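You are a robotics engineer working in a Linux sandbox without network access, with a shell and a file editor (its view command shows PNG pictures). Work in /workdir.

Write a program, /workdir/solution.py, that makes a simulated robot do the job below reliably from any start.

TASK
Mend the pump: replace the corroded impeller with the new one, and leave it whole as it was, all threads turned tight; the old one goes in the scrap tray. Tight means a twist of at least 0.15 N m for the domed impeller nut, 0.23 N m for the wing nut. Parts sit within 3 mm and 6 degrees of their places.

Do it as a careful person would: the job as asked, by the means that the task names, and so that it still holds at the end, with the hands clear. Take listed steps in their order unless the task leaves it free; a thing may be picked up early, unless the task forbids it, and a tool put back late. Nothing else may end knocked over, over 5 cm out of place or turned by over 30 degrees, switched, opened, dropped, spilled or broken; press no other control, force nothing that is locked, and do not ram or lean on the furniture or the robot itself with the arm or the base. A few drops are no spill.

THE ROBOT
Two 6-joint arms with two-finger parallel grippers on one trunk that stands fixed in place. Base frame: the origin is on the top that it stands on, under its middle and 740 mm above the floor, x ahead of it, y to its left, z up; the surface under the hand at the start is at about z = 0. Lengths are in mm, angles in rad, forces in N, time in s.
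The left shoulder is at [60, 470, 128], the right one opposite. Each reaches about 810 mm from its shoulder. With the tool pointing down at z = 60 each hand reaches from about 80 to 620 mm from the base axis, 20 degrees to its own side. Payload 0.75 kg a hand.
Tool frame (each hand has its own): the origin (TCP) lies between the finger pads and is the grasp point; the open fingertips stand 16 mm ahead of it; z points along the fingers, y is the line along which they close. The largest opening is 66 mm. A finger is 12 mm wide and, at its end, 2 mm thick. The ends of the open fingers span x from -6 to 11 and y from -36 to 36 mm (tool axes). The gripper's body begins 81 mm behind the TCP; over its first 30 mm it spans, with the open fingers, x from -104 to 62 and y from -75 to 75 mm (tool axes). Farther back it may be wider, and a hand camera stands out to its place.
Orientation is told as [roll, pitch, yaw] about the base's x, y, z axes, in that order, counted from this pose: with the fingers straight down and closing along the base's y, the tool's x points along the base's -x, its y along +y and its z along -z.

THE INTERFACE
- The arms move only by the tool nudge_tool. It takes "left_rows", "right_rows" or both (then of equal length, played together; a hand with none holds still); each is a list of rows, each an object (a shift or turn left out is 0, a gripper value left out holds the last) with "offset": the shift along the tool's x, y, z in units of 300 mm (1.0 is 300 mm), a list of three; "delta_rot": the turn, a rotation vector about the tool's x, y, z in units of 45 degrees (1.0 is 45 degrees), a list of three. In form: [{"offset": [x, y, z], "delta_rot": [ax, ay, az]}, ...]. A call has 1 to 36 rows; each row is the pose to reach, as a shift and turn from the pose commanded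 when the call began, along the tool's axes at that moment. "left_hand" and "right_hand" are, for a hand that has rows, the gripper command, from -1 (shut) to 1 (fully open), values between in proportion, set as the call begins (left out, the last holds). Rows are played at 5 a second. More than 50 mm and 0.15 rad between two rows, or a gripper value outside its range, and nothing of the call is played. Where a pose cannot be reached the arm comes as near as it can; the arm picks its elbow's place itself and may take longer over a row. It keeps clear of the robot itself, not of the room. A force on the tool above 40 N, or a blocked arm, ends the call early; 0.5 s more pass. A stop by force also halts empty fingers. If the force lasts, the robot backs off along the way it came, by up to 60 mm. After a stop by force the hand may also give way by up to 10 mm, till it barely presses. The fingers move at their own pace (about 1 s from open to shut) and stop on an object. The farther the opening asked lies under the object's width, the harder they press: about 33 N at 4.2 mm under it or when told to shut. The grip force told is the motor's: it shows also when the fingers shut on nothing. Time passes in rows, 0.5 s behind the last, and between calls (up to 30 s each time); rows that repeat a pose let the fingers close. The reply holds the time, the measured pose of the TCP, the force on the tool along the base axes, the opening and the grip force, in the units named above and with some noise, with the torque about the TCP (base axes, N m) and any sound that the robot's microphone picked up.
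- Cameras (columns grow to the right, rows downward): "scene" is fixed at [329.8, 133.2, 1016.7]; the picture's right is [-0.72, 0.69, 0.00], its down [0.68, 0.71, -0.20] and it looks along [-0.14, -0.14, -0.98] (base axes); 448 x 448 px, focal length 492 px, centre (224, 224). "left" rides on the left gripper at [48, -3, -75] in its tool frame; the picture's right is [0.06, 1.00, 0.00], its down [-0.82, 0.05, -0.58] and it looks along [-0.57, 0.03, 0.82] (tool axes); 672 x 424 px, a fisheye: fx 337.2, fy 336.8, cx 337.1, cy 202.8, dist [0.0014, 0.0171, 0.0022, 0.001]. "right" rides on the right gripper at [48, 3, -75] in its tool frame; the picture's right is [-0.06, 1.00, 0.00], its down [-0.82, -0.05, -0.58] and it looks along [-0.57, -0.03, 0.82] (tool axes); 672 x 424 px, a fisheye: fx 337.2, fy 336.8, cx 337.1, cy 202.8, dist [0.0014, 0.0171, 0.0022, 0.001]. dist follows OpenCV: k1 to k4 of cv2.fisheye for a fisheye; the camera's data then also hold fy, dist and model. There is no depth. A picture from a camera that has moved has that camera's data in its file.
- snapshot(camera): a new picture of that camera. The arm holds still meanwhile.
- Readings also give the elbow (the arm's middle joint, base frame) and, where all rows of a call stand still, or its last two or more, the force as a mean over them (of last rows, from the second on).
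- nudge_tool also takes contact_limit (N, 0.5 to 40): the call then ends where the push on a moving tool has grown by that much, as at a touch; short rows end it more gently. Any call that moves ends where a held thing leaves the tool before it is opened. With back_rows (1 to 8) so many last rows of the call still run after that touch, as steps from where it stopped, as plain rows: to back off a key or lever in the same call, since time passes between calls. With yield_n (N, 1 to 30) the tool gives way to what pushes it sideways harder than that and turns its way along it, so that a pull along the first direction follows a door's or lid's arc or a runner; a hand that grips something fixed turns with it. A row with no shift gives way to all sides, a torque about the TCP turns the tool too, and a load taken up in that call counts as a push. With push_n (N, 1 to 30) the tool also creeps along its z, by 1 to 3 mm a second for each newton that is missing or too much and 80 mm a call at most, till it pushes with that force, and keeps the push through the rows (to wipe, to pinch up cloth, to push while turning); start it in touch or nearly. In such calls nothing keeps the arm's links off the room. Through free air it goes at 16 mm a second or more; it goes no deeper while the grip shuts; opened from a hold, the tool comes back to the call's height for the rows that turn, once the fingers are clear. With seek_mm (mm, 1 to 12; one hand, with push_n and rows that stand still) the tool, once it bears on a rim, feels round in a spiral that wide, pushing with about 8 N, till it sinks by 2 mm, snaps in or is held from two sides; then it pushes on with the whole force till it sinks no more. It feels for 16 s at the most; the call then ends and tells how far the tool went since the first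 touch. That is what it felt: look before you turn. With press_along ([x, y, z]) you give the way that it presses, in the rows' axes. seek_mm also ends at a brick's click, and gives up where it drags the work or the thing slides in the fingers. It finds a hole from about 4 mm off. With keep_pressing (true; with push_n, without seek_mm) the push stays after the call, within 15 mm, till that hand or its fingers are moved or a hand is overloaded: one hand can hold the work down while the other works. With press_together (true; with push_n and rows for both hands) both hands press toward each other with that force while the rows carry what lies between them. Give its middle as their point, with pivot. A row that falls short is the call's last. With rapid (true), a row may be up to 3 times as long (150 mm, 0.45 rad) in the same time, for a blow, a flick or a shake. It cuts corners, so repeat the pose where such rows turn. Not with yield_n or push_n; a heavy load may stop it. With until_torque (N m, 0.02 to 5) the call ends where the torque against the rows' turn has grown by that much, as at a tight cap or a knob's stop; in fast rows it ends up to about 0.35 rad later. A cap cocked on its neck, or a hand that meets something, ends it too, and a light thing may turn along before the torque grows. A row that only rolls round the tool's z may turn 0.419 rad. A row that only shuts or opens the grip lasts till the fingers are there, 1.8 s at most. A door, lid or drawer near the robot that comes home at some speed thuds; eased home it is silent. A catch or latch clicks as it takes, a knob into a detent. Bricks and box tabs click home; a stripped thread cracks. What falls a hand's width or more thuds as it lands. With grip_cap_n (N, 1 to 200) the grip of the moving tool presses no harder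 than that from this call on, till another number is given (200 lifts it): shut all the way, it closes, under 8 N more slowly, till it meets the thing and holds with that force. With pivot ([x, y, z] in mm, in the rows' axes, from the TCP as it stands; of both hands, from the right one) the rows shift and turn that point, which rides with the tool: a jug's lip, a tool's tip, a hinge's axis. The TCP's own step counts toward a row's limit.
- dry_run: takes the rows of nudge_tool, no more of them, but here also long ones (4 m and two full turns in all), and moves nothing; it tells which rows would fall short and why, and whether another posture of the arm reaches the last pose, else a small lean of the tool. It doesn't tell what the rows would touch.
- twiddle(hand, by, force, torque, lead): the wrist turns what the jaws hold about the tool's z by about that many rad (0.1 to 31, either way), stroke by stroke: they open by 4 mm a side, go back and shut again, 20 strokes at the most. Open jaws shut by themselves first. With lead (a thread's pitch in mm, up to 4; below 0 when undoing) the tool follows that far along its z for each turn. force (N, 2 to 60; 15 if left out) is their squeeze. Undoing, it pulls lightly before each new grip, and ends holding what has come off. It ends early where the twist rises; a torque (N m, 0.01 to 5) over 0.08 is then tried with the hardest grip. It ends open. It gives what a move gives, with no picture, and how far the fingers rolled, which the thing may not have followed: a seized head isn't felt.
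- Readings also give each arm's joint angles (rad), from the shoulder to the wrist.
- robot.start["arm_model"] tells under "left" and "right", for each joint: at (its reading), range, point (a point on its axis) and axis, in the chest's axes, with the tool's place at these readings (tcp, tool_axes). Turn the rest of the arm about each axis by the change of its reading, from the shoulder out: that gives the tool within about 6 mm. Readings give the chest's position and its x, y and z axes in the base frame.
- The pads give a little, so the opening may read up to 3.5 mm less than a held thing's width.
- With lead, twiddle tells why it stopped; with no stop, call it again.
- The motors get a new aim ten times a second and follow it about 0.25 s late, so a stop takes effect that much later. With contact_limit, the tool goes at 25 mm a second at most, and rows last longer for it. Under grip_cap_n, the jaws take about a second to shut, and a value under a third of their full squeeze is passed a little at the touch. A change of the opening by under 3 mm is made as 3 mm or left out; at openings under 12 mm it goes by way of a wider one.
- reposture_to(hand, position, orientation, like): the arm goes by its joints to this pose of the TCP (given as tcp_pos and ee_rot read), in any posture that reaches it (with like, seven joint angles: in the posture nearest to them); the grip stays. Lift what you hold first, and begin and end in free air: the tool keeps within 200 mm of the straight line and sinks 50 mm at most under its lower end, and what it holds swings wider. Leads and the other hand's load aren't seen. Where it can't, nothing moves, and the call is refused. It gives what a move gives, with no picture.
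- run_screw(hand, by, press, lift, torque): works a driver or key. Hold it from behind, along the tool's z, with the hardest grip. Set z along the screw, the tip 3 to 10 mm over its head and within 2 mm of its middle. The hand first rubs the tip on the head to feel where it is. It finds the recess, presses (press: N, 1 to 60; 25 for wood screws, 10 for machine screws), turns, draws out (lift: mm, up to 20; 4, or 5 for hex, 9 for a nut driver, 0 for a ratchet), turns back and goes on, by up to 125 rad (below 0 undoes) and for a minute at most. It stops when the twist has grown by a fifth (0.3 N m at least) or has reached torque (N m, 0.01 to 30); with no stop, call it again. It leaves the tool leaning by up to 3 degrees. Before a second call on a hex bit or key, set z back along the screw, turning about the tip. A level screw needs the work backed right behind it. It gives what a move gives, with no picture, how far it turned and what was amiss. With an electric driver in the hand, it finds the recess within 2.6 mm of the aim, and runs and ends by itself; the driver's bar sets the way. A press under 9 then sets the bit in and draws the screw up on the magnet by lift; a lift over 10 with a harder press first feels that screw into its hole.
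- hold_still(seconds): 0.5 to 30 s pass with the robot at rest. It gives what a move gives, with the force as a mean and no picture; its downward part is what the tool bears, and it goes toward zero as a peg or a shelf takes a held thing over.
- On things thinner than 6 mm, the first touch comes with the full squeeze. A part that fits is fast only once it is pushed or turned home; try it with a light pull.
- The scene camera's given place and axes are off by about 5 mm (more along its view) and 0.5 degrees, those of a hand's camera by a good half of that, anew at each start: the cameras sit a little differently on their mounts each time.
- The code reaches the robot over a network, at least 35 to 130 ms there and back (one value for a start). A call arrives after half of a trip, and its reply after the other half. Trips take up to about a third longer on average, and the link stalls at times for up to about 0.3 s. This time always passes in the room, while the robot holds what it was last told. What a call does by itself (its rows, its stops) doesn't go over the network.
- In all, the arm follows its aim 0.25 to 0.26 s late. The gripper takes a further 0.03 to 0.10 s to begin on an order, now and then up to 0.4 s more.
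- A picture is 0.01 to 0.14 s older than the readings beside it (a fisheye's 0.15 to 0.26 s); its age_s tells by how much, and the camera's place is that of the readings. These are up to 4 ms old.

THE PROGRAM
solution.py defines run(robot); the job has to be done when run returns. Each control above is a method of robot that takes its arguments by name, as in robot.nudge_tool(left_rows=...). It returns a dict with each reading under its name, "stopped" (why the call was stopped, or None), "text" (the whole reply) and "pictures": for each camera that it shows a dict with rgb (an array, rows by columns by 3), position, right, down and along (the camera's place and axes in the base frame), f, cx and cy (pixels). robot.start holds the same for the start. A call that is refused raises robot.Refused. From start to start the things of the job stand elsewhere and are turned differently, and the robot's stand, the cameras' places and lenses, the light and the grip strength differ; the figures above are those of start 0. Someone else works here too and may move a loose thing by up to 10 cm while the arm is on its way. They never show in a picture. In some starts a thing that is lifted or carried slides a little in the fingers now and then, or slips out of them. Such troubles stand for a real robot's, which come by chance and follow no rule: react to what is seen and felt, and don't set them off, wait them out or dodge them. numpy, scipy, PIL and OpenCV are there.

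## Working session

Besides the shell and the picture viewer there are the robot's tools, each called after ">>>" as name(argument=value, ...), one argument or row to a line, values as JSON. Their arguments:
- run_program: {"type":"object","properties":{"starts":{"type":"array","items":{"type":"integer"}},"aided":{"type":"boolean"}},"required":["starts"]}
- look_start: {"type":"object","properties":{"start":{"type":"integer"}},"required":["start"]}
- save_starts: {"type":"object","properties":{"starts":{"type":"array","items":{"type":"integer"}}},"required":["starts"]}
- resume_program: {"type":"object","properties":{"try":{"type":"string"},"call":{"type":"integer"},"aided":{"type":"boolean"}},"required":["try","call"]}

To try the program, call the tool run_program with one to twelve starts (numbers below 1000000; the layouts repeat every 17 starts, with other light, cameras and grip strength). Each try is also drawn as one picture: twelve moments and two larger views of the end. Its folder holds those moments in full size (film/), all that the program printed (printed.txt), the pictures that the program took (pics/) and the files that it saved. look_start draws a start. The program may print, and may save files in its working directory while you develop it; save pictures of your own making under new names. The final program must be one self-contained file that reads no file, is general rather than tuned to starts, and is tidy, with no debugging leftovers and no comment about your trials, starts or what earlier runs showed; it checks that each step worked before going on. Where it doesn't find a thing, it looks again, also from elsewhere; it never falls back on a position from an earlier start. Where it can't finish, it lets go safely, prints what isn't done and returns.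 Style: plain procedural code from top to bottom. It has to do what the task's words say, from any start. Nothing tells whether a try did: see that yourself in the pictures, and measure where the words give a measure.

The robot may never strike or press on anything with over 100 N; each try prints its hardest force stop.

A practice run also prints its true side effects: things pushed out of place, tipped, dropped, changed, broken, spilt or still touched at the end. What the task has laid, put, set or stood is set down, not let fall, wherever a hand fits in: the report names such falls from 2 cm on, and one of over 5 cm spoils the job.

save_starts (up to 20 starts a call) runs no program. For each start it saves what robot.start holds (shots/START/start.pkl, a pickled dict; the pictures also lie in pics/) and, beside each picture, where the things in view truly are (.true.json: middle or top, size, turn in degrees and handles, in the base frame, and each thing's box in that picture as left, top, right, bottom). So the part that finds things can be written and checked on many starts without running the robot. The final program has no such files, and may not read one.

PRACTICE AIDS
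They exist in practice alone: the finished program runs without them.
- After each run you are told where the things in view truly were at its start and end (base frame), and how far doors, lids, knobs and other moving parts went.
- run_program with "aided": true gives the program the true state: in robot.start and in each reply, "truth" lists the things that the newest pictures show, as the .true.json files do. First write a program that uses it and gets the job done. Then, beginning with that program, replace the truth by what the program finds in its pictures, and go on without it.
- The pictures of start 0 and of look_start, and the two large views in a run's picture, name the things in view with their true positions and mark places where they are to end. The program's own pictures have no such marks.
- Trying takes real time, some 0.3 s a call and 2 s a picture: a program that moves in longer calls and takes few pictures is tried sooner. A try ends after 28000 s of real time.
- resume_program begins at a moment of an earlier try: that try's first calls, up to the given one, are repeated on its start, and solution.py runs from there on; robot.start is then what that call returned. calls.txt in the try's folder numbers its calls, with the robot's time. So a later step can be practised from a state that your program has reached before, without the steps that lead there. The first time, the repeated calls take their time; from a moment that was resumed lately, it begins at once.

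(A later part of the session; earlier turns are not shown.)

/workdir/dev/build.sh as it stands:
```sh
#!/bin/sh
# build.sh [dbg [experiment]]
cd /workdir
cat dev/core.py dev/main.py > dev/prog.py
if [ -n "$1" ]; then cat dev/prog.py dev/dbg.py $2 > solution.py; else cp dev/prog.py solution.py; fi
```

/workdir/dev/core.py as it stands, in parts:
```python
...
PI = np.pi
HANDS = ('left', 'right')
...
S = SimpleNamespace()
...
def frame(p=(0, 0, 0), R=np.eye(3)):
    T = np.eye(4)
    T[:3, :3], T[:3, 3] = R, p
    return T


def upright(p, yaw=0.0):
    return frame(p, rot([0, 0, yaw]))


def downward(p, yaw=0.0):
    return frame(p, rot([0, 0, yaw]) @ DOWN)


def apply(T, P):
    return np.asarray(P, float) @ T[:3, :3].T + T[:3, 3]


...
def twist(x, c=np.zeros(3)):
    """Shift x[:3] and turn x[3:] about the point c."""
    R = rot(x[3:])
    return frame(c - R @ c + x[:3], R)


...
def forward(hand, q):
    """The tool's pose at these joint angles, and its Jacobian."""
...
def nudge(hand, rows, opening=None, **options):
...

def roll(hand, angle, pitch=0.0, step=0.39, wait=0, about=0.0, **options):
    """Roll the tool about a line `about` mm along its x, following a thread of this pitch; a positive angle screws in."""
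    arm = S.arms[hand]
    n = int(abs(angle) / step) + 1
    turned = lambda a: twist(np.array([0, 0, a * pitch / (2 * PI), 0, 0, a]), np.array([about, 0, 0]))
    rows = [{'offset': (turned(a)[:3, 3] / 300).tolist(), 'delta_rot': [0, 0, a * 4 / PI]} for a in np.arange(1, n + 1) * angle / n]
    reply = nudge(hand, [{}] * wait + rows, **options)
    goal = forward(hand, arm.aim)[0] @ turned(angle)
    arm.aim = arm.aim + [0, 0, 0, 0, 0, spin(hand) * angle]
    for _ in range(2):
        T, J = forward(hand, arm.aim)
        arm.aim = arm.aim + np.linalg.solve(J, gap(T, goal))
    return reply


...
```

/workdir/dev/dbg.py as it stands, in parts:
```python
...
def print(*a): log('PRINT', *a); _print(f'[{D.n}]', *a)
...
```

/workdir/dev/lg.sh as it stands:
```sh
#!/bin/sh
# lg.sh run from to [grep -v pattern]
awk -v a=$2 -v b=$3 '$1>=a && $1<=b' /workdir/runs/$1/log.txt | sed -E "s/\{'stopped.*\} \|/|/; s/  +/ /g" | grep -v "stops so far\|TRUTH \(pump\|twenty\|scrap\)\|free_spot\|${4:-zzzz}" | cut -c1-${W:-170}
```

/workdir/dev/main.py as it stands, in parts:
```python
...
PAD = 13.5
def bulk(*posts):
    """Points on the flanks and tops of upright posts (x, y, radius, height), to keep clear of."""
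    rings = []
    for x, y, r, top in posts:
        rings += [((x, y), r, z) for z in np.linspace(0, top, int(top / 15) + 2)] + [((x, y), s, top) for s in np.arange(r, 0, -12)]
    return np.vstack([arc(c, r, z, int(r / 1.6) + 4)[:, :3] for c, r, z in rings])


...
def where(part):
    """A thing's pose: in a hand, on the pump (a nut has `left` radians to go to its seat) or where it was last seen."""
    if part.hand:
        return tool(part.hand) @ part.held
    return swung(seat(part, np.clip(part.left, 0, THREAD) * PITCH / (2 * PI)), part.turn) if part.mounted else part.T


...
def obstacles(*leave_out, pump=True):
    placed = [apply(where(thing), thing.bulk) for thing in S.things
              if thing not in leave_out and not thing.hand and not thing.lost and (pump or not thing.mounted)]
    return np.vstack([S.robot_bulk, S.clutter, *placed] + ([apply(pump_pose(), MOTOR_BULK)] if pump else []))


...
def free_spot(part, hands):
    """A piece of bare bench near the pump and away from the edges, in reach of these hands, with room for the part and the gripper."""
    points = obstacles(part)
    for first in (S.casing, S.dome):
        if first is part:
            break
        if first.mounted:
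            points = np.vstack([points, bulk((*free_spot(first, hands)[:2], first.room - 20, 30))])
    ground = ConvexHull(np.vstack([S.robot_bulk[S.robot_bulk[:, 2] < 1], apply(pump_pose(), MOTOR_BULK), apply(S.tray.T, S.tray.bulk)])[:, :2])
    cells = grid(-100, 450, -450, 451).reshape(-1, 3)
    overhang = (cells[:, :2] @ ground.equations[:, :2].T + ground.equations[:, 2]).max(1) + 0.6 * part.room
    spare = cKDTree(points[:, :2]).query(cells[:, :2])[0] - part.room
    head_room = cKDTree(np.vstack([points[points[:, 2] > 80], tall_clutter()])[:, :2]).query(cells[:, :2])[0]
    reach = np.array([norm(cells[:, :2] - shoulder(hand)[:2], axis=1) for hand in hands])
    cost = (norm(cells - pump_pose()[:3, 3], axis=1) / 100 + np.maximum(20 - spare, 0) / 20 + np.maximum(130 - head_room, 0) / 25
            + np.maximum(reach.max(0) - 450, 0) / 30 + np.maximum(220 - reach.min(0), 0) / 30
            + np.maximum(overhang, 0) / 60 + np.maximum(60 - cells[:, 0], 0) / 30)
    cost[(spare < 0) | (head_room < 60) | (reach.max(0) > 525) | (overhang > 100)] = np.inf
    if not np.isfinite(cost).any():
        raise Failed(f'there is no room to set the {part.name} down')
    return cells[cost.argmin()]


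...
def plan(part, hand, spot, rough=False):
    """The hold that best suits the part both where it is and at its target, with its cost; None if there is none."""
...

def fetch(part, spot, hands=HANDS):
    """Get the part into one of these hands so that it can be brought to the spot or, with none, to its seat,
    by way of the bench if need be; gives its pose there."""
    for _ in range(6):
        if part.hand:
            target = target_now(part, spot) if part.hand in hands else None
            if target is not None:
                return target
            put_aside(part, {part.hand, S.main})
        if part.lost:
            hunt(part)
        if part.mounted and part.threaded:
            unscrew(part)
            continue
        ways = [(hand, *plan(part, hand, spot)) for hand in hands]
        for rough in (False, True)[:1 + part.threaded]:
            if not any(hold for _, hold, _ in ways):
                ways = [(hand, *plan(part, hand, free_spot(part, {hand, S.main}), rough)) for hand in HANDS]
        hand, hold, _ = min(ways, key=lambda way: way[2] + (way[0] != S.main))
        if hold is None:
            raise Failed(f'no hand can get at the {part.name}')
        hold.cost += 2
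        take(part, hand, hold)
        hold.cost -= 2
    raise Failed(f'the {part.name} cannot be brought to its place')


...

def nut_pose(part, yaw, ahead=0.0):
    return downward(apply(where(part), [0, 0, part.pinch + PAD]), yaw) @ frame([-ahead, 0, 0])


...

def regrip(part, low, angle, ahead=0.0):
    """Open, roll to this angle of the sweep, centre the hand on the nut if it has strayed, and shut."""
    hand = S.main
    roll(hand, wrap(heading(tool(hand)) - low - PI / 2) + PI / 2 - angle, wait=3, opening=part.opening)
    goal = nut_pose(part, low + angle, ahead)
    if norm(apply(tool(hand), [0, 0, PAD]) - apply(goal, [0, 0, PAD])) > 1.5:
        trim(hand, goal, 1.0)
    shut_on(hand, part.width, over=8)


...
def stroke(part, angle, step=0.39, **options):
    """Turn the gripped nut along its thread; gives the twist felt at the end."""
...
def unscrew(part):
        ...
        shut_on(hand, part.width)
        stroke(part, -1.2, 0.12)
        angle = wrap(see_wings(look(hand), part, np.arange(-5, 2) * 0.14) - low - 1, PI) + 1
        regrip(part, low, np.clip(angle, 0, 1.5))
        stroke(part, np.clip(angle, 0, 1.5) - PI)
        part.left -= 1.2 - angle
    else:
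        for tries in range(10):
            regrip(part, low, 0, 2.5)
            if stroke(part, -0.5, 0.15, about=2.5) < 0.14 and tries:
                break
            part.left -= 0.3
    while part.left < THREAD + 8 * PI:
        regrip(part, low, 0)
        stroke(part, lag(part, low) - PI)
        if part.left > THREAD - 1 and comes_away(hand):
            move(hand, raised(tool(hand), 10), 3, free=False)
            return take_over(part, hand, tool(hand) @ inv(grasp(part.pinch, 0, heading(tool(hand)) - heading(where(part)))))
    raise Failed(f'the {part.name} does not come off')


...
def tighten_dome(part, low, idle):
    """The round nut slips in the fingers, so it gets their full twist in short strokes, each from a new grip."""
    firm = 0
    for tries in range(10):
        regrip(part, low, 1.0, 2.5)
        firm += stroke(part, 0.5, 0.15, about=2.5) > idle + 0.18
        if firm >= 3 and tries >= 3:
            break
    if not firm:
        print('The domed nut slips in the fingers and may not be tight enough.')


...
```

```bash
cd /workdir/dev; W=190 ./lg.sh 034_start22 335 362 | grep -v "TRUTH \(new\|blue\|wing\|corr\)"; echo; W=190 ./lg.sh 034_start22 583 612 | grep -v "TRUTH \(new\|blue\|dome\|corr\)"
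```

```text
 335 636.0 fit IMPELLER pic335 score 0.58 n 316 [163.8 69.6 108.1] yaw -93.9 lean 0.7 off [ 1.1 -0.6 1.1 -0.1 -0.7 -3.1]
 335 636.0 - back_on_pump pic335 new impeller => True 
 335 636.0 ======== step 7 screw_on domed nut cpu 34
 335 636.0 - plan domed nut left None => [ns, 1.03] 
 335 636.0 > take domed nut left ns
 336 640.9 - travel right [ 310. -399.5 320. ] yaw -0.0 lean 0.0 => None | r [ 307. -400.4 321.5] yaw -0.0 lean 1.5 q6 0.30 F [-1.3, -0.2, -1.8] T [0.02, 0.0, 0.01] w 42.3 g 0.0
 337 644.3 - travel left [179.1 269. 71.3] yaw -0.2 lean 0.0 35 => None | l [180.3 266.9 70.7] yaw -0.7 lean 0.9 q6 1.02 F [0.2, 0.2, 0.2] T [0.0, 0.01, 0.0] w 34.7 g 0.0
 338 644.3 fit DOMED_NUT pic338 score 0.63 n 120 [179.7 269.3 2.6] yaw -60.2 lean 0.5 off [ 0.1 0.6 1.1 0.5 -0.1 -0. ]
 338 644.3 fit DOMED_NUT pic338 score 0.63 n 120 [179.8 269.3 2.5] yaw 0.0 lean 0.6 off 
 338 644.3 - see_loose pic338 domed nut => True 
 339 646.4 - travel left [179.7 269.2 38.4] yaw -0.2 lean 0.0 35 => None | l [179.3 268.6 39.3] yaw -0.5 lean 0.1 q6 1.00 F [0.6, -0.6, 1.2] T [0.07, 0.04, -0.02] w 34.7 g 0.2
 340 646.4 fit DOMED_NUT pic340 score 0.62 n 116 [180.1 269.1 2. ] yaw -60.2 lean 0.3 off [ 0.3 0.3 -0.6 0.3 -0.2 -0. ]
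 340 646.4 - see_loose pic340 domed nut => True 
 345 652.2 - trim left [180.1 269.1 21.8] yaw -0.2 lean 0.0 1.00 => None | miss [ 0.9 -0. -0.3 0.1 -0.6 -1.1]
 346 652.2 TRUTH domed impeller nut (172.0, 270.0, 10.0, -57.0, 0)
 346 653.8 - shut_on left 18.60 2.50 => None l [179.1 269.9 22.2] yaw 0.8 lean 0.7 q6 1.00 F [0.5, 0.1, -0.3] T [-0.03, -0.02, 0.04] w 18.8 g 32.9
 347 653.8 fit DOMED_NUT pic347 score 0.74 n 78 [180.2 270. 1.1] yaw -60.2 lean 0.2 off [-0.7 0.6 -0.7 -0. 0.2 0. ]
 347 653.8 fit DOMED_NUT pic347 score 0.74 n 78 [180.3 270.1 0.9] yaw -60.2 lean 0.6 off 
 348 653.8 TRUTH domed impeller nut (173.0, 270.0, 56.0, -57.0, 0)
 348 655.9 - target_now domed nut None => [164.4 70.7 127. ] yaw -120.7 lean 0.0 
 348 655.9 - sweep domed nut => 3.67 
 348 655.9 > line_up domed nut <lambda> 141.00
 349 655.9 TRUTH domed impeller nut (161.0, 72.0, 160.0, -25.0, 2)
 349 659.7 - travel left [163.3 69.9 173.8] yaw 30.0 lean 0.0 => None | l [164.1 71.4 172. ] yaw 30.2 lean 0.5 q6 1.82 F [1.1, -1.0, 0.5] T [0.05, 0.01, -0.04] w 18.8 g 33.3
 350 659.7 TRUTH domed impeller nut (161.0, 72.0, 159.0, -25.0, 2)
 350 659.7 fit DOMED_NUT pic350 score 0.51 n 78 [164.8 72.3 150.2] yaw -30.8 lean 0.6 off [-0.1 -0.1 -0.8 -0.6 0.5 0. ]
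 350 659.7 fit DOMED_NUT pic350 score 0.68 n 76 [164.8 72.5 148.9] yaw -30.8 lean 5.0 off 
 350 659.7 fit pump pic350 score 0.61 n 289 [164.5 71. -0.3] yaw -90.6 lean 0.2 off [-0.1 -0.3 -0.3 0.2 0.1 0.1]
 350 659.7 PRINT Mishap: the domed nut has slid in the fingers.
 350 659.7 > back_off
 351 659.7 TRUTH domed impeller nut (161.0, 72.0, 167.0, -25.0, 2)
 351 661.4 - target_now domed nut None => None 
 351 661.4 > put_aside domed nut [left]
 351 661.4 - target_now domed nut [180. 270. 0.] => [180. 270. 0.] yaw -30.0 lean 0.0 
 351 661.4 > hover domed nut [180. 270. 0.] yaw -30.0 lean 0.0 60
 352 661.4 TRUTH domed impeller nut (182.0, 268.0, 10.0, -22.0, 0)
 352 661.4 !! stopped in row 14 (left hand): the held thing left the tool; the commanded pose is now the measured one ['heard: thud', 'stopped in row 14 (left hand): the held thing left the 
 352 664.9 PRINT Mishap: the domed nut slipped out of the fingers.
 352 664.9 > back_off
 354 669.7 > hunt domed nut
 355 673.0 - travel left [172.7 238.5 225. ] yaw 75.7 lean 0.0 66 => None | l [171.2 238.7 223.3] yaw 75.4 lean 0.6 q6 2.41 F [-0.4, 1.6, -1.7] T [0.0, -0.06, -0.03] w 66.1 g 0.0
 356 673.0 fit DOMED_NUT pic356 score 0.43 n 129 [ 51.6 246.8 14.5] yaw -28.8 lean 89.9 off 
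 356 673.0 fit DOMED_NUT pic356 score 0.38 n 121 [186.6 264.2 18.3] yaw 180.0 lean 0.1 off 
 356 673.0 - find domed nut [pic356] [] [180.1 267.6 70.3] 200 => True 
 356 673.0 > inspect domed nut
 357 677.5 - travel left [186.6 264.2 66.3] yaw 30.0 lean 0.0 35 => None | l [187.4 264.8 66.4] yaw 30.2 lean 0.3 q6 1.51 F [0.0, 0.1, 0.8] T [0.06, 0.05, -0.01] w 35.0 g 0.1
 358 677.5 fit DOMED_NUT pic358 score 0.29 n 126 [187.1 264.5 17.7] yaw 180.0 lean 0.2 off [ 0.5 -0.3 0.6 -0.1 0.2 0. ]
 358 677.5 fit DOMED_NUT pic358 score 0.68 n 121 [189.9 268. 1.3] yaw -0.0 lean 0.1 off 
 358 677.5 - see_loose pic358 domed nut => True 
 358 677.5 - plan domed nut left None => [ns, 1.01] 
 358 677.5 > take domed nut left ns
 359 681.8 - travel left [189.9 268. 71.1] yaw -15.0 lean 0.0 35 => None | l [190.8 267.3 71.6] yaw -15.0 lean 0.4 q6 0.72 F [0.5, -0.2, 0.3] T [0.04, 0.02, 0.0] w 35.0 g 0.0
 360 681.8 fit DOMED_NUT pic360 score 0.61 n 120 [190. 268. 2.1] yaw 0.0 lean 0.1 off [ 0.1 0.1 0.7 -0. -0.1 0. ]
 360 681.8 fit DOMED_NUT pic360 score 0.61 n 120 [190. 268. 2.] yaw 0.0 lean 0.1 off 
 360 681.8 - see_loose pic360 domed nut => True 
 361 683.9 - travel left [190. 268.1 37.9] yaw -15.0 lean 0.0 35 => None | l [190.4 267.5 38.2] yaw -15.0 lean 0.2 q6 0.72 F [-0.2, -0.1, 0.8] T [0.0, -0.03, -0.02] w 35.0 g 0.0
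 362 683.9 fit DOMED_NUT pic362 score 0.69 n 114 [190.4 268.2 1.7] yaw 0.0 lean 0.2 off [ 0.3 0.1 -0.4 -0. -0.2 0. ]
 362 683.9 - see_loose pic362 domed nut => True 

 583 1044.9 fit WING_NUT pic583 score 0.55 n 199 [162.8 13.3 128.5] yaw 27.2 lean 0.5 off 
 583 1044.9 - back_on_pump pic583 wing nut => True 
 583 1044.9 ======== step 10 screw_on wing nut cpu 46
 583 1044.9 - plan wing nut left None => [ns, 1.02] 
 583 1044.9 > take wing nut left ns
 584 1051.4 - travel left [259.6 288.9 69.3] yaw -119.5 lean 0.0 42 => None | l [261.2 289.2 70.8] yaw -119.3 lean 0.4 q6 -1.38 F [0.1, -0.5, 0.6] T [0.03, 0.03, 0.02] w 42.0 g 0.1
 585 1051.4 fit WING_NUT pic585 score 0.00 n 0 [163.4 13.1 127. ] yaw 27.2 lean 0.0 off [ 0. -0. 0. -0. -0. -0.]
 585 1051.4 fit IMPELLER pic585 score 0.00 n 0 [164.1 71.1 107. ] yaw -90.7 lean 0.0 off [-0. -0. 0. -0. -0. -0.]
 585 1051.4 fit WING_NUT pic585 score 0.62 n 189 [260. 289.9 -0.5] yaw -118.2 lean 0.5 off [-1.1 -0.2 -0.8 0.5 -0.1 1.2]
 585 1051.4 fit WING_NUT pic585 score 0.62 n 195 [259.9 288.6 -2.9] yaw 59.3 lean 0.2 off 
 585 1051.4 - see_loose pic585 wing nut => True 
 586 1054.7 - travel left [260. 289.9 34.5] yaw -118.2 lean 0.0 42 => None | l [260.7 288.7 36.1] yaw -118.1 lean 0.3 q6 -1.35 F [0.7, 0.4, 0.7] T [-0.01, 0.03, -0.05] w 42.0 g 0.0
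 587 1054.7 fit WING_NUT pic587 score 0.00 n 0 [163.4 13.1 127. ] yaw 27.2 lean 0.0 off [ 0. -0. -0. 0. -0. 0.]
 587 1054.7 fit IMPELLER pic587 score 0.00 n 0 [164.1 71.1 107. ] yaw -90.7 lean 0.0 off [ 0. -0. -0. 0. 0. -0.]
 587 1054.7 fit WING_NUT pic587 score 0.49 n 208 [260.7 289.2 -0.9] yaw -117.9 lean 0.4 off [ 0.4 1. -0.5 -0.3 0.2 0.3]
 587 1054.7 - see_loose pic587 wing nut => True 
 592 1060.8 - trim left [260.7 289.1 18.1] yaw -117.9 lean 0.0 1.00 => None | miss [-0.7 0.4 -0.5 0.2 0.4 0.2]
 593 1060.8 TRUTH wing nut (251.0, 291.0, 11.0, -118.0, 1)
 593 1062.4 - shut_on left 15.70 2.50 => None l [260.8 289.1 18.1] yaw -118.2 lean 0.3 q6 -1.35 F [-1.2, 0.1, 1.0] T [0.01, -0.01, 0.05] w 15.7 g 32.9
 594 1062.4 fit WING_NUT pic594 score 0.52 n 159 [261.2 289.5 0. ] yaw -117.9 lean 1.0 off [-0.5 0.2 0.8 0.9 0.2 -0. ]
 594 1062.4 fit WING_NUT pic594 score 0.53 n 163 [260.7 288.1 -0.8] yaw -117.9 lean 6.2 off 
 595 1062.4 TRUTH wing nut (251.0, 291.0, 56.0, -118.0, 1)
 595 1064.4 - target_now wing nut None => [164.8 129.1 127. ] yaw -90.7 lean 0.0 
 595 1064.4 - sweep wing nut => 3.93 
 595 1064.4 > line_up wing nut <lambda> 141.00
 596 1064.4 TRUTH wing nut (214.0, 225.0, 11.0, -57.0, 0)
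 596 1064.4 TRUTH wing nut (160.0, 12.0, 138.0, 28.0, 0)
 596 1064.4 !! stopped in row 18 (left hand): the held thing left the tool; the commanded pose is now the measured one ['heard: thud', 'stopped in row 18 (left hand): the held thing left the
 596 1068.7 PRINT Mishap: the wing nut slipped out of the fingers.
 596 1068.7 > back_off
 596 1068.7 > hunt wing nut
 597 1074.0 - travel left [206.2 185.5 225. ] yaw 76.0 lean 0.0 66 => None | l [206.2 185.2 223. ] yaw 75.7 lean 0.5 q6 2.40 F [-0.4, 2.5, -1.2] T [-0.04, -0.02, -0.05] w 65.5 g 0.1
 598 1074.0 fit WING_NUT pic598 score 0.00 n 0 [163.4 13.1 127. ] yaw 27.2 lean 0.0 off [-0. -0. -0. 0. 0. -0.]
 598 1074.0 fit IMPELLER pic598 score 0.00 n 0 [164.1 71.1 107. ] yaw -90.7 lean 0.0 off [-0. -0. -0. -0. -0. -0.]
 598 1074.0 fit WING_NUT pic598 score 0.70 n 201 [220.2 224.6 -0.1] yaw 121.8 lean 0.6 off 
 598 1074.0 - find wing nut [pic598] [] [213.5 214.7 175.8] 200 => True 
 598 1074.0 > inspect wing nut
 599 1080.7 - travel left [220.1 224.6 67.9] yaw -0.0 lean 0.0 42 => None | l [221.3 224.5 68.3] yaw 0.2 lean 0.3 q6 0.97 F [0.8, -0.6, 0.6] T [0.06, 0.01, 0.02] w 41.4 g 0.0
 600 1080.7 fit WING_NUT pic600 score 0.00 n 0 [163.4 13.1 127. ] yaw 27.2 lean 0.0 off [-0. -0. -0. 0. -0. 0.]
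 600 1080.7 fit IMPELLER pic600 score 0.00 n 0 [164.1 71.1 107. ] yaw -90.7 lean 0.0 off [-0. -0. -0. -0. -0. 0.]
 600 1080.7 fit WING_NUT pic600 score 0.50 n 193 [221.6 224.5 1.3] yaw 121.4 lean 1.0 off [-0.8 -1.3 1.4 0.9 0.5 -0.4]
 600 1080.7 fit WING_NUT pic600 score 0.49 n 193 [221.6 224.3 1.6] yaw 122.5 lean 0.8 off 
 600 1080.7 - see_loose pic600 wing nut => True 
 600 1080.7 - plan wing nut left None => [ns, 1.34] 
 600 1080.7 > take wing nut left ns
 601 1087.1 - travel left [221.6 224.6 70.3] yaw -58.6 lean 0.0 42 => None | l [222.6 225.7 70.6] yaw -58.4 lean 0.1 q6 -0.06 F [-0.1, -0.3, 0.7] T [0.01, 0.0, 0.0] w 41.4 g 0.0
 602 1087.1 fit WING_NUT pic602 score 0.00 n 0 [163.4 13.1 127. ] yaw 27.2 lean 0.0 off [ 0. 0. 0. -0. 0. 0.]
 602 1087.1 fit IMPELLER pic602 score 0.00 n 0 [164.1 71.1 107. ] yaw -90.7 lean 0.0 off [-0. 0. -0. -0. -0. -0.]
 602 1087.1 fit WING_NUT pic602 score 0.61 n 194 [221.9 224.4 1. ] yaw 122.9 lean 0.3 off [-0.3 -0.2 -0.3 0.2 0.2 1.5]
 602 1087.1 fit WING_NUT pic602 score 0.61 n 194 [221.9 224.4 1. ] yaw 122.9 lean 0.3 off 
 602 1087.1 - see_loose pic602 wing nut => True 
 603 1090.7 - travel left [221.9 224.5 36. ] yaw -57.1 lean 0.0 42 => None | l [221.9 224.8 37.5] yaw -57.0 lean 0.1 q6 -0.03 F [0.6, -0.2, 0.9] T [0.04, 0.03, -0.07] w 41.4 g 0.0
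 604 1090.7 fit WING_NUT pic604 score 0.00 n 0 [163.4 13.1 127. ] yaw 27.2 lean 0.0 off [ 0. 0. -0. 0. 0. -0.]
 604 1090.7 fit IMPELLER pic604 score 0.00 n 0 [164.1 71.1 107. ] yaw -90.7 lean 0.0 off [-0. 0. 0. 0. -0. -0.]
 604 1090.7 fit WING_NUT pic604 score 0.56 n 209 [222.4 225. 0.9] yaw 122.7 lean 0.8 off [ 0. -0.6 -0.1 -0.3 -0.8 -0.2]
 604 1090.7 - see_loose pic604 wing nut => True 
 610 1097.6 - trim left [222.4 224.8 19.9] yaw -57.3 lean 0.0 1.00 => None | miss [ 0.7 -0.7 0.9 -0.1 -0.3 0.1]
 611 1099.2 - shut_on left 15.70 2.50 => None l [222.1 225.6 19.2] yaw -57.5 lean 0.2 q6 -0.04 F [0.1, -0.6, 0.8] T [-0.01, 0.03, -0.01] w 15.4 g 33.5
 612 1099.2 fit WING_NUT pic612 score 0.52 n 157 [222.8 224.9 1.1] yaw 122.0 lean 0.5 off [-0.2 -0.2 0.2 -0. -0.5 -0.7]
 612 1099.2 fit WING_NUT pic612 score 0.53 n 157 [222.8 224.8 0.7] yaw 121.9 lean 0.9 off 
```

```bash
cd /workdir/runs; grep -H "PRINT" */log.txt | grep -v "mended\|drop [0-9]" | sed -E 's/\/log.txt: */ /; s/  +/ /g' | cut -c1-150 | tail -60
```

```text
029_start0 533 1076.5 PRINT Mishap: stopped in row 5 (right hand): the force on the tool passed its limit at 59 N (the readings are from after the sto
029_start0 535 1079.9 PRINT Mishap: stopped in row 5 (right hand): the force on the tool passed its limit at 55 N (the readings are from after the sto
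029_start0 537 1083.2 PRINT Mishap: stopped in row 5 (right hand): the force on the tool passed its limit at 49 N (the readings are from after the sto
030_start0 488 976.0 PRINT Mishap: the wing nut is not where it was.
031_start1 192 389.6 PRINT Mishap: stopped in row 6 (left hand): the force on the tool passed its limit at 46 N (the readings are from after the stop)
031_start1 196 397.1 PRINT Mishap: stopped in row 6 (left hand): the force on the tool passed its limit at 51 N (the readings are from after the stop)
031_start1 200 404.7 PRINT Mishap: stopped in row 4 (left hand): the force on the tool passed its limit at 40 N (the readings are from after the stop)
031_start1 204 412.1 PRINT Mishap: stopped in row 5 (left hand): the force on the tool passed its limit at 47 N (the readings are from after the stop)
031_start1 208 419.9 PRINT Mishap: stopped in row 5 (left hand): the force on the tool passed its limit at 48 N (the readings are from after the stop)
031_start1 212 427.6 PRINT Mishap: stopped in row 5 (left hand): the force on the tool passed its limit at 46 N (the readings are from after the stop)
031_start1 216 435.2 PRINT Mishap: stopped in row 5 (left hand): the force on the tool passed its limit at 47 N (the readings are from after the stop)
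031_start1 220 442.7 PRINT Mishap: stopped in row 5 (left hand): the force on the tool passed its limit at 47 N (the readings are from after the stop)
031_start1 220 442.7 PRINT Stopped: it went wrong too often. Not done: take the casing off; take the domed nut off; put the corroded impeller in the s
031_start1 223 447.1 PRINT Mishap: stopped in row 5 (left hand): the force on the tool passed its limit at 57 N (the readings are from after the stop)
031_start1 227 453.6 PRINT Mishap: stopped in row 4 (left hand): the force on the tool passed its limit at 40 N (the readings are from after the stop)
031_start1 231 460.6 PRINT Mishap: stopped in row 5 (left hand): the force on the tool passed its limit at 47 N (the readings are from after the stop)
031_start1 235 467.7 PRINT Mishap: stopped in row 5 (left hand): the force on the tool passed its limit at 57 N (the readings are from after the stop)
031_start1 239 474.9 PRINT Mishap: stopped in row 4 (left hand): the force on the tool passed its limit at 40 N (the readings are from after the stop)
031_start1 243 481.9 PRINT Mishap: stopped in row 5 (left hand): the force on the tool passed its limit at 46 N (the readings are from after the stop)
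031_start1 247 488.7 PRINT Mishap: stopped in row 5 (left hand): the force on the tool passed its limit at 50 N (the readings are from after the stop)
031_start1 251 495.7 PRINT Mishap: stopped in row 4 (left hand): the force on the tool passed its limit at 40 N (the readings are from after the stop)
031_start1 251 495.7 PRINT The hands could not be taken clear.
031_start2 203 404.9 PRINT Mishap: stopped in row 6 (right hand): the force on the tool passed its limit at 42 N (the readings are from after the stop
031_start2 207 411.0 PRINT Mishap: stopped in row 5 (right hand): the force on the tool passed its limit at 47 N (the readings are from after the stop
031_start2 211 417.5 PRINT Mishap: stopped in row 5 (right hand): the force on the tool passed its limit at 46 N (the readings are from after the stop
031_start2 215 423.8 PRINT Mishap: stopped in row 5 (right hand): the force on the tool passed its limit at 40 N (the readings are from after the stop
031_start2 219 430.4 PRINT Mishap: stopped in row 5 (right hand): the force on the tool passed its limit at 46 N (the readings are from after the stop
031_start2 223 436.9 PRINT Mishap: stopped in row 5 (right hand): the force on the tool passed its limit at 47 N (the readings are from after the stop
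031_start2 227 443.5 PRINT Mishap: stopped in row 6 (right hand): the force on the tool passed its limit at 46 N (the readings are from after the stop
031_start2 231 449.9 PRINT Mishap: stopped in row 5 (right hand): the force on the tool passed its limit at 46 N (the readings are from after the stop
031_start2 231 449.9 PRINT Stopped: it went wrong too often. Not done: take the casing off; take the domed nut off; put the corroded impeller in the s
031_start2 234 453.7 PRINT Mishap: stopped in row 6 (right hand): the force on the tool passed its limit at 60 N (the readings are from after the stop
031_start2 238 460.0 PRINT Mishap: stopped in row 5 (right hand): the force on the tool passed its limit at 46 N (the readings are from after the stop
031_start2 242 466.5 PRINT Mishap: stopped in row 5 (right hand): the force on the tool passed its limit at 52 N (the readings are from after the stop
031_start2 246 472.9 PRINT Mishap: stopped in row 5 (right hand): the force on the tool passed its limit at 50 N (the readings are from after the stop
031_start2 250 479.3 PRINT Mishap: stopped in row 5 (right hand): the force on the tool passed its limit at 49 N (the readings are from after the stop
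031_start2 254 485.6 PRINT Mishap: stopped in row 5 (right hand): the force on the tool passed its limit at 56 N (the readings are from after the stop
031_start2 258 492.1 PRINT Mishap: stopped in row 5 (right hand): the force on the tool passed its limit at 46 N (the readings are from after the stop
031_start2 262 498.6 PRINT Mishap: stopped in row 5 (right hand): the force on the tool passed its limit at 47 N (the readings are from after the stop
031_start2 262 498.6 PRINT The hands could not be taken clear.
032_start1 276 555.1 PRINT Mishap: the corroded impeller slipped out of the fingers.
033_start16 276 564.5 PRINT Mishap: the corroded impeller slipped out of the fingers.
033_start16 292 598.1 PRINT Mishap: the tray is not where it was.
033_start16 297 607.6 PRINT Mishap: the tray is not where it was.
033_start16 302 615.6 PRINT Mishap: the tray is not where it was.
033_start16 307 623.8 PRINT Mishap: the tray is not where it was.
033_start16 312 632.0 PRINT Mishap: the tray is not where it was.
033_start16 317 640.0 PRINT Mishap: the tray is not where it was.
033_start16 322 648.1 PRINT Mishap: the tray is not where it was.
033_start16 322 648.1 PRINT Stopped: it went wrong too often. Not done: put the corroded impeller in the scrap tray; fit the new impeller; screw the d
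033_start3 39 104.2 PRINT Stopped: the pump was not found. Not done: find the pump, the new impeller and the scrap tray; take the wing nut off; take t
033_start9 397 731.4 PRINT Mishap: it does not go down to its seat.
033_start9 449 811.7 PRINT Mishap: the domed nut has slid in the fingers.
034_start16 303 597.0 PRINT Mishap: the corroded impeller slipped out of the fingers.
034_start22 350 659.7 PRINT Mishap: the domed nut has slid in the fingers.
034_start22 352 664.9 PRINT Mishap: the domed nut slipped out of the fingers.
034_start22 596 1068.7 PRINT Mishap: the wing nut slipped out of the fingers.
034_start24 547 996.2 PRINT Stopped: there is no room to set the casing down. Not done: screw a wing nut on.
034_start25 433 815.6 PRINT The domed nut slips in the fingers and may not be tight enough.
034_start3 426 836.5 PRINT The domed nut slips in the fingers and may not be tight enough.
```

```bash
cd /workdir/dev; python - <<'EOF'
import re
s = open('main.py').read()
def rep(a, b, n=1):
    global s
    assert s.count(a) == n, (a, s.count(a))
    s = s.replace(a, b)
rep('''    """A piece of bare bench near the pump and away from the edges, in reach of these hands, with room for the part and the gripper."""
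    points = obstacles(part)
    for first in (S.casing, S.dome):
        if first is part:
            break
        if first.mounted:
            points = np.vstack([points, bulk((*free_spot(first, hands)[:2], first.room - 20, 30))])
''', '''    """A piece of bare bench near the pump and away from the edges, in reach of these hands, with room for the part and the gripper.
    The best places are kept for the casing and the domed nut while these have still to come off."""
    points = obstacles(part)
    for first in (S.casing, S.dome) if S.old.mounted else ():
        if first is part:
            break
        if first.mounted:
            points = np.vstack([points, bulk((*free_spot(first, [S.main])[:2], first.room - 20, 30))])
''')
rep('np.maximum(130 - head_room, 0) / 25', 'np.maximum(130 - head_room, 0) / 15')
rep('''def fetch(part, spot, hands=HANDS):''', '''def plan_aside(part, hand, rough):
    """The plan by which this hand can take the part to a free piece of bench."""
    try:
        return plan(part, hand, free_spot(part, {hand, S.main}), rough)
    except Failed:
        return None, np.inf


def fetch(part, spot, hands=HANDS):''')
rep('ways = [(hand, *plan(part, hand, free_spot(part, {hand, S.main}), rough)) for hand in HANDS]', 'ways = [(hand, *plan_aside(part, hand, rough)) for hand in HANDS]')
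rep('''def nut_pose(part, yaw, ahead=0.0):
    return downward(apply(where(part), [0, 0, part.pinch + PAD]), yaw) @ frame([-ahead, 0, 0])''', '''def nut_pose(part, yaw):
    return downward(apply(where(part), [0, 0, part.pinch + PAD]), yaw)''')
rep('def regrip(part, low, angle, ahead=0.0):', 'def regrip(part, low, angle):')
rep('goal = nut_pose(part, low + angle, ahead)', 'goal = nut_pose(part, low + angle)')
rep('''            regrip(part, low, 0, 2.5)
            if stroke(part, -0.5, 0.15, about=2.5) < 0.14 and tries:
                break
            part.left -= 0.3
''', '''            regrip(part, low, 0)
            if stroke(part, -0.36) < 0.13 and tries:
                break
            part.left -= 0.2
''')
rep('''    firm = 0
    for tries in range(10):
        regrip(part, low, 1.0, 2.5)
        firm += stroke(part, 0.5, 0.15, about=2.5) > idle + 0.18
        if firm >= 3 and tries >= 3:
            break
    if not firm:
        print('The domed nut slips in the fingers and may not be tight enough.')
''', '''    firm = 0
    for tries in range(10):
        regrip(part, low, 1.0)
        firm += stroke(part, 0.36) > idle + 0.16
        if firm >= 3 and tries >= 3:
            return
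    if not firm:
        print('The domed nut slips in the fingers and may not be tight enough.')
''')
open('main.py', 'w').write(s)
s = open('core.py').read()
rep('''def roll(hand, angle, pitch=0.0, step=0.39, wait=0, about=0.0, **options):
    """Roll the tool about a line `about` mm along its x, following a thread of this pitch; a positive angle screws in."""''', '''def roll(hand, angle, pitch=0.0, step=0.39, wait=0, **options):
    """Roll the tool about its z, following a thread of this pitch; a positive angle screws in."""''')
rep('''    turned = lambda a: twist(np.array([0, 0, a * pitch / (2 * PI), 0, 0, a]), np.array([about, 0, 0]))
    rows = [{'offset': (turned(a)[:3, 3] / 300).tolist(), 'delta_rot': [0, 0, a * 4 / PI]} for a in np.arange(1, n + 1) * angle / n]
    reply = nudge(hand, [{}] * wait + rows, **options)
    goal = forward(hand, arm.aim)[0] @ turned(angle)
''', '''    lead = pitch / (2 * PI)
    rows = [{'offset': [0, 0, a * lead / 300], 'delta_rot': [0, 0, a * 4 / PI]} for a in np.arange(1, n + 1) * angle / n]
    reply = nudge(hand, [{}] * wait + rows, **options)
    goal = forward(hand, arm.aim)[0] @ upright([0, 0, angle * lead], angle)
''')
open('core.py', 'w').write(s)
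EOF
./build.sh dbg; cat s6.py; cat s15.py | head -50
```

```text
from o2 import *
ims = []
for k in map(int, sys.argv[1:]):
    pics, truth = old_survey(k); list_things(); S.robot_bulk = robot_bulk(); t0 = time.time()
    pics = pics[-1:] + pics[:-1]; learn_wood(pics); ok = find_pump(pics[1:])
    S.main = min(HANDS, key=lambda hand: norm(shoulder(hand) - pump_pose()[:3, 3]))
    t = truth['domed impeller nut']; msg = f"{k} pump {ok} {(S.x[28:30] - t['centre'][:2]).round()} {np.degrees(wrap(S.x[30] - np.radians(t['yaw']))):.1f}"
    for th in (S.tray, S.new):
        th.lost = not find(th, pics); t = truth[th.name]
        msg += f" | {th.name} " + ('LOST' if th.lost else f"{(th.T[:3, 3] - [*t['centre'][:2], 0]).round()} {np.degrees(wrap(heading(th.T) - np.radians(t['yaw']), th.period)):.0f}")
    map_bench(pics); msg += f' {time.time() - t0:.1f}s'; t0 = time.time()
    S.new.T = upright([*S.new.T[:2, 3]] + [0], np.radians(truth['new impeller']['yaw']))
    marks = []
    for part in (*S.wings, S.casing, S.dome):
        p = free_spot(part, [S.main]); msg += f' {p[:2].astype(int)}'
        if part is S.casing: w = plan(part, S.main, p)[0]; msg += f' casing {w and round(np.degrees(heading(w.T)))}'
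        part.T, part.mounted = upright(p), False; marks.append((p, part.room))
    for part, spot in ((S.old, apply(S.tray.T, [0, 0, 4])), (S.new, None)):
        for hand in HANDS:
            w, cost = plan(part, hand, spot); msg += f" {part.name[:3]} {hand[0]} {w and (float(round(lean(w.T @ frame(R=DOWN)), 2)), round(float(cost), 1))}"
        if part is S.old: part.mounted, part.T = False, upright(spot)
    print(msg, f'{time.time() - t0:.1f}s', flush=True); ims.append(draw_map(marks, f'{k} {S.main}'))
    pickle.dump({k: v for k, v in vars(S).items()}, open(f'/tmp/parked{k}.pkl', 'wb'))
sheet(ims, 3 if len(ims) < 10 else 5, f'/tmp/m{sys.argv[1]}.png')
from s9 import *
seed = int(sys.argv[1]); rng = np.random.default_rng(seed)
for k in map(int, sys.argv[2:]):
    st = pickle.load(open(f'/tmp/parked{k}.pkl', 'rb')); list_things(); fresh = [vars(t) for t in S.things]; vars(S).update(st)
    for t, f in zip(S.things, fresh): vars(t).update({k: v for k, v in f.items() if k not in ('T', 'hand', 'held', 'lost', 'left', 'mounted', 'turn')})
    for i in range(14):
        part = (S.dome, S.wings[0])[i % 2]; keep = part.T
        while True:
            r, a = rng.uniform(55, 140), rng.uniform(0, 2 * PI); local = np.array([r * np.cos(a), r * np.sin(a), 0])
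            on = abs(local[0]) < 62 and abs(local[1]) < 57; p = apply(pump_pose(), local) + [0, 0, 6 * on]
            rest = part.rests[rng.choice([0, 1, 1, 1, 2] if part is S.dome else [0, 1, 2, 4, 6, 6])]
            T = upright(p, rng.uniform(0, 2 * PI)) @ rest; T[:3, 3] -= [*(apply(T, part.shape.middle) - p)[:2], underside(part, T) - p[2]]
            O_ = obstacles(part); O_ = O_[O_[:, 2] > p[2] + 1]
            if cKDTree(O_).query(apply(T, part.shape.edges[:, :3]))[0].min() > 5 and cKDTree(O_[O_[:, 2] < 40, :2]).query(p[:2])[0] > 11: break
        part.T = T; t0 = time.time(); how = 'NONE'
        for name, rough in (('plain', False), ('rough', True)):
            ways = [plan(part, hand, free_spot(part, {hand, S.main}), rough) for hand in HANDS]
            if any(w[0] for w in ways): how = f'{name} {min(w[1] for w in ways):.0f}'; break
        print(k, part.name, f'local {local[:2].round()} world {p.round()} lean {np.degrees(lean(T)):.0f}', how, f'{time.time() - t0:.0f}s', flush=True)
        part.T = keep
```

```bash
cd /workdir/dev; (python s6.py 0 1 2 3 4 5 6 7 8 > /tmp/a.txt 2>&1 &) ; python s6.py 9 10 11 12 13 14 15 16 > /tmp/b.txt 2>&1; sleep 25; cut -d'|' -f3 /tmp/a.txt /tmp/b.txt | cut -c1-230
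```

```text
 new impeller [-3.  4.  1.] -4 18.2s [ 260 -210] [ 240 -340] [  60 -250] casing -90 [ 190 -270] cor l (0.36, 2.0) cor r (0.5, 3.2) new l None new r (0.0, 1.1) 5.3s
 new impeller [2. 0. 0.] -4 17.4s [260 240] [240 340] [ 70 240] casing 90 [190 280] cor l None cor r (0.36, 2.0) new l (0.2, 4.3) new r (0.36, 3.6) 5.2s
 new impeller [-7. -8.  1.] -5 19.3s [ 260 -170] [ 200 -300] [  60 -190] casing -90 [ 190 -210] cor l (0.2, 1.4) cor r (0.65, 6.0) new l (0.2, 1.4) new r None 6.3s
 new impeller [-1.  0.  2.] -5 18.3s [250 250] [240 340] [ 60 230] casing 90 [170 280] cor l (0.65, 6.2) cor r (0.36, 2.0) new l None new r (0.36, 2.2) 7.0s
 new impeller [ 4. -4.  1.] 9 19.1s [260 220] [240 340] [ 80 240] casing 90 [200 270] cor l (0.65, 9.4) cor r (0.36, 2.1) new l (0.2, 3.0) new r (0.36, 2.1) 6.2s
 new impeller [-8.  7.  0.] -7 22.0s [250 250] [240 340] [ 80 240] casing 90 [190 290] cor l (0.65, 9.1) cor r (0.36, 2.0) new l None new r (0.36, 1.9) 5.1s
 new impeller [-7.  2.  1.] -6 22.8s [230 350] [230 210] [ 70 240] casing 90 [190 280] cor l (0.5, 4.7) cor r (0.36, 1.9) new l (0.0, 4.4) new r (0.36, 3.6) 9.7s
 new impeller [-9.  8.  1.] -4 28.1s [220 210] [190 340] [ 90 240] casing 90 [ 30 170] cor l None cor r (0.2, 2.1) new l (0.36, 4.5) new r (0.36, 2.2) 10.3s
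 new impeller [ 3. -9.  2.] -1 18.6s [ 250 -230] [ 240 -340] [  60 -250] casing -90 [ 190 -280] cor l (0.36, 1.9) cor r (0.5, 3.9) new l (0.36, 2.0) new r (0.2, 1.4) 5.8s
 new impeller [15.  2.  1.] -4 18.2s [170 300] [240 340] [ 20 190] casing 90 [230 250] cor l (0.76, 10.9) cor r (0.36, 1.9) new l (0.0, 1.3) new r None 5.0s
 new impeller [4. 1. 4.] 4 17.7s [ 160 -290] [ 270 -150] [  60 -200] casing -90 [ 190 -220] cor l (0.2, 1.3) cor r (0.5, 4.3) new l (0.36, 2.5) new r (0.2, 2.7) 6.7s
 new impeller [ 8.  0. -1.] -6 18.1s [ 250 -180] [ 210 -310] [  60 -200] casing -90 [ 190 -230] cor l (0.2, 1.3) cor r (0.5, 3.7) new l (0.2, 1.5) new r None 6.4s
 new impeller [9. 1. 1.] -3 20.6s [140 290] [260 250] [ 60 220] casing 90 [210 310] cor l None cor r (0.36, 2.0) new l (0.0, 1.6) new r None 4.9s
 new impeller [-9. -4. -0.] -8 21.1s [ 270 -310] [ -20 -180] [ 260 -180] casing 90 [  50 -230] cor l None cor r (0.0, 1.1) new l (0.36, 8.6) new r (0.0, 1.2) 4.9s
 new impeller [-2.  0.  0.] -6 20.1s [240 340] [ 40 120] [ 70 240] casing 90 [190 280] cor l (0.5, 3.6) cor r (0.36, 2.1) new l (0.2, 3.0) new r (0.36, 2.0) 13.7s
 new impeller [ 2. -3.  1.] -5 20.5s [ 230 -330] [ 230 -260] [ 110 -260] casing -90 [ 230 -180] cor l (0.36, 2.0) cor r (0.65, 9.8) new l (0.36, 2.0) new r (0.36, 3.2) 9.6s
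```

```bash
sleep 15; cut -c1-3 /tmp/a.txt /tmp/b.txt | tr '\n' ' '; cd /workdir/dev; python -c "
import cv2, numpy as np
a=cv2.imread('/tmp/m0.png'); b=cv2.imread('/tmp/m9.png'); print(a.shape,b.shape)
cv2.imwrite('/tmp/m.png', cv2.resize(np.hstack([a,b]), None, fx=0.8, fy=0.8, interpolation=cv2.INTER_AREA))"
```

```text
0 p 1 p 2 p 3 p 4 p 5 p 6 p 7 p 8 p 9 p 10  11  12  13  14  15  16  (1050, 1260, 3) (1050, 1260, 3)
```

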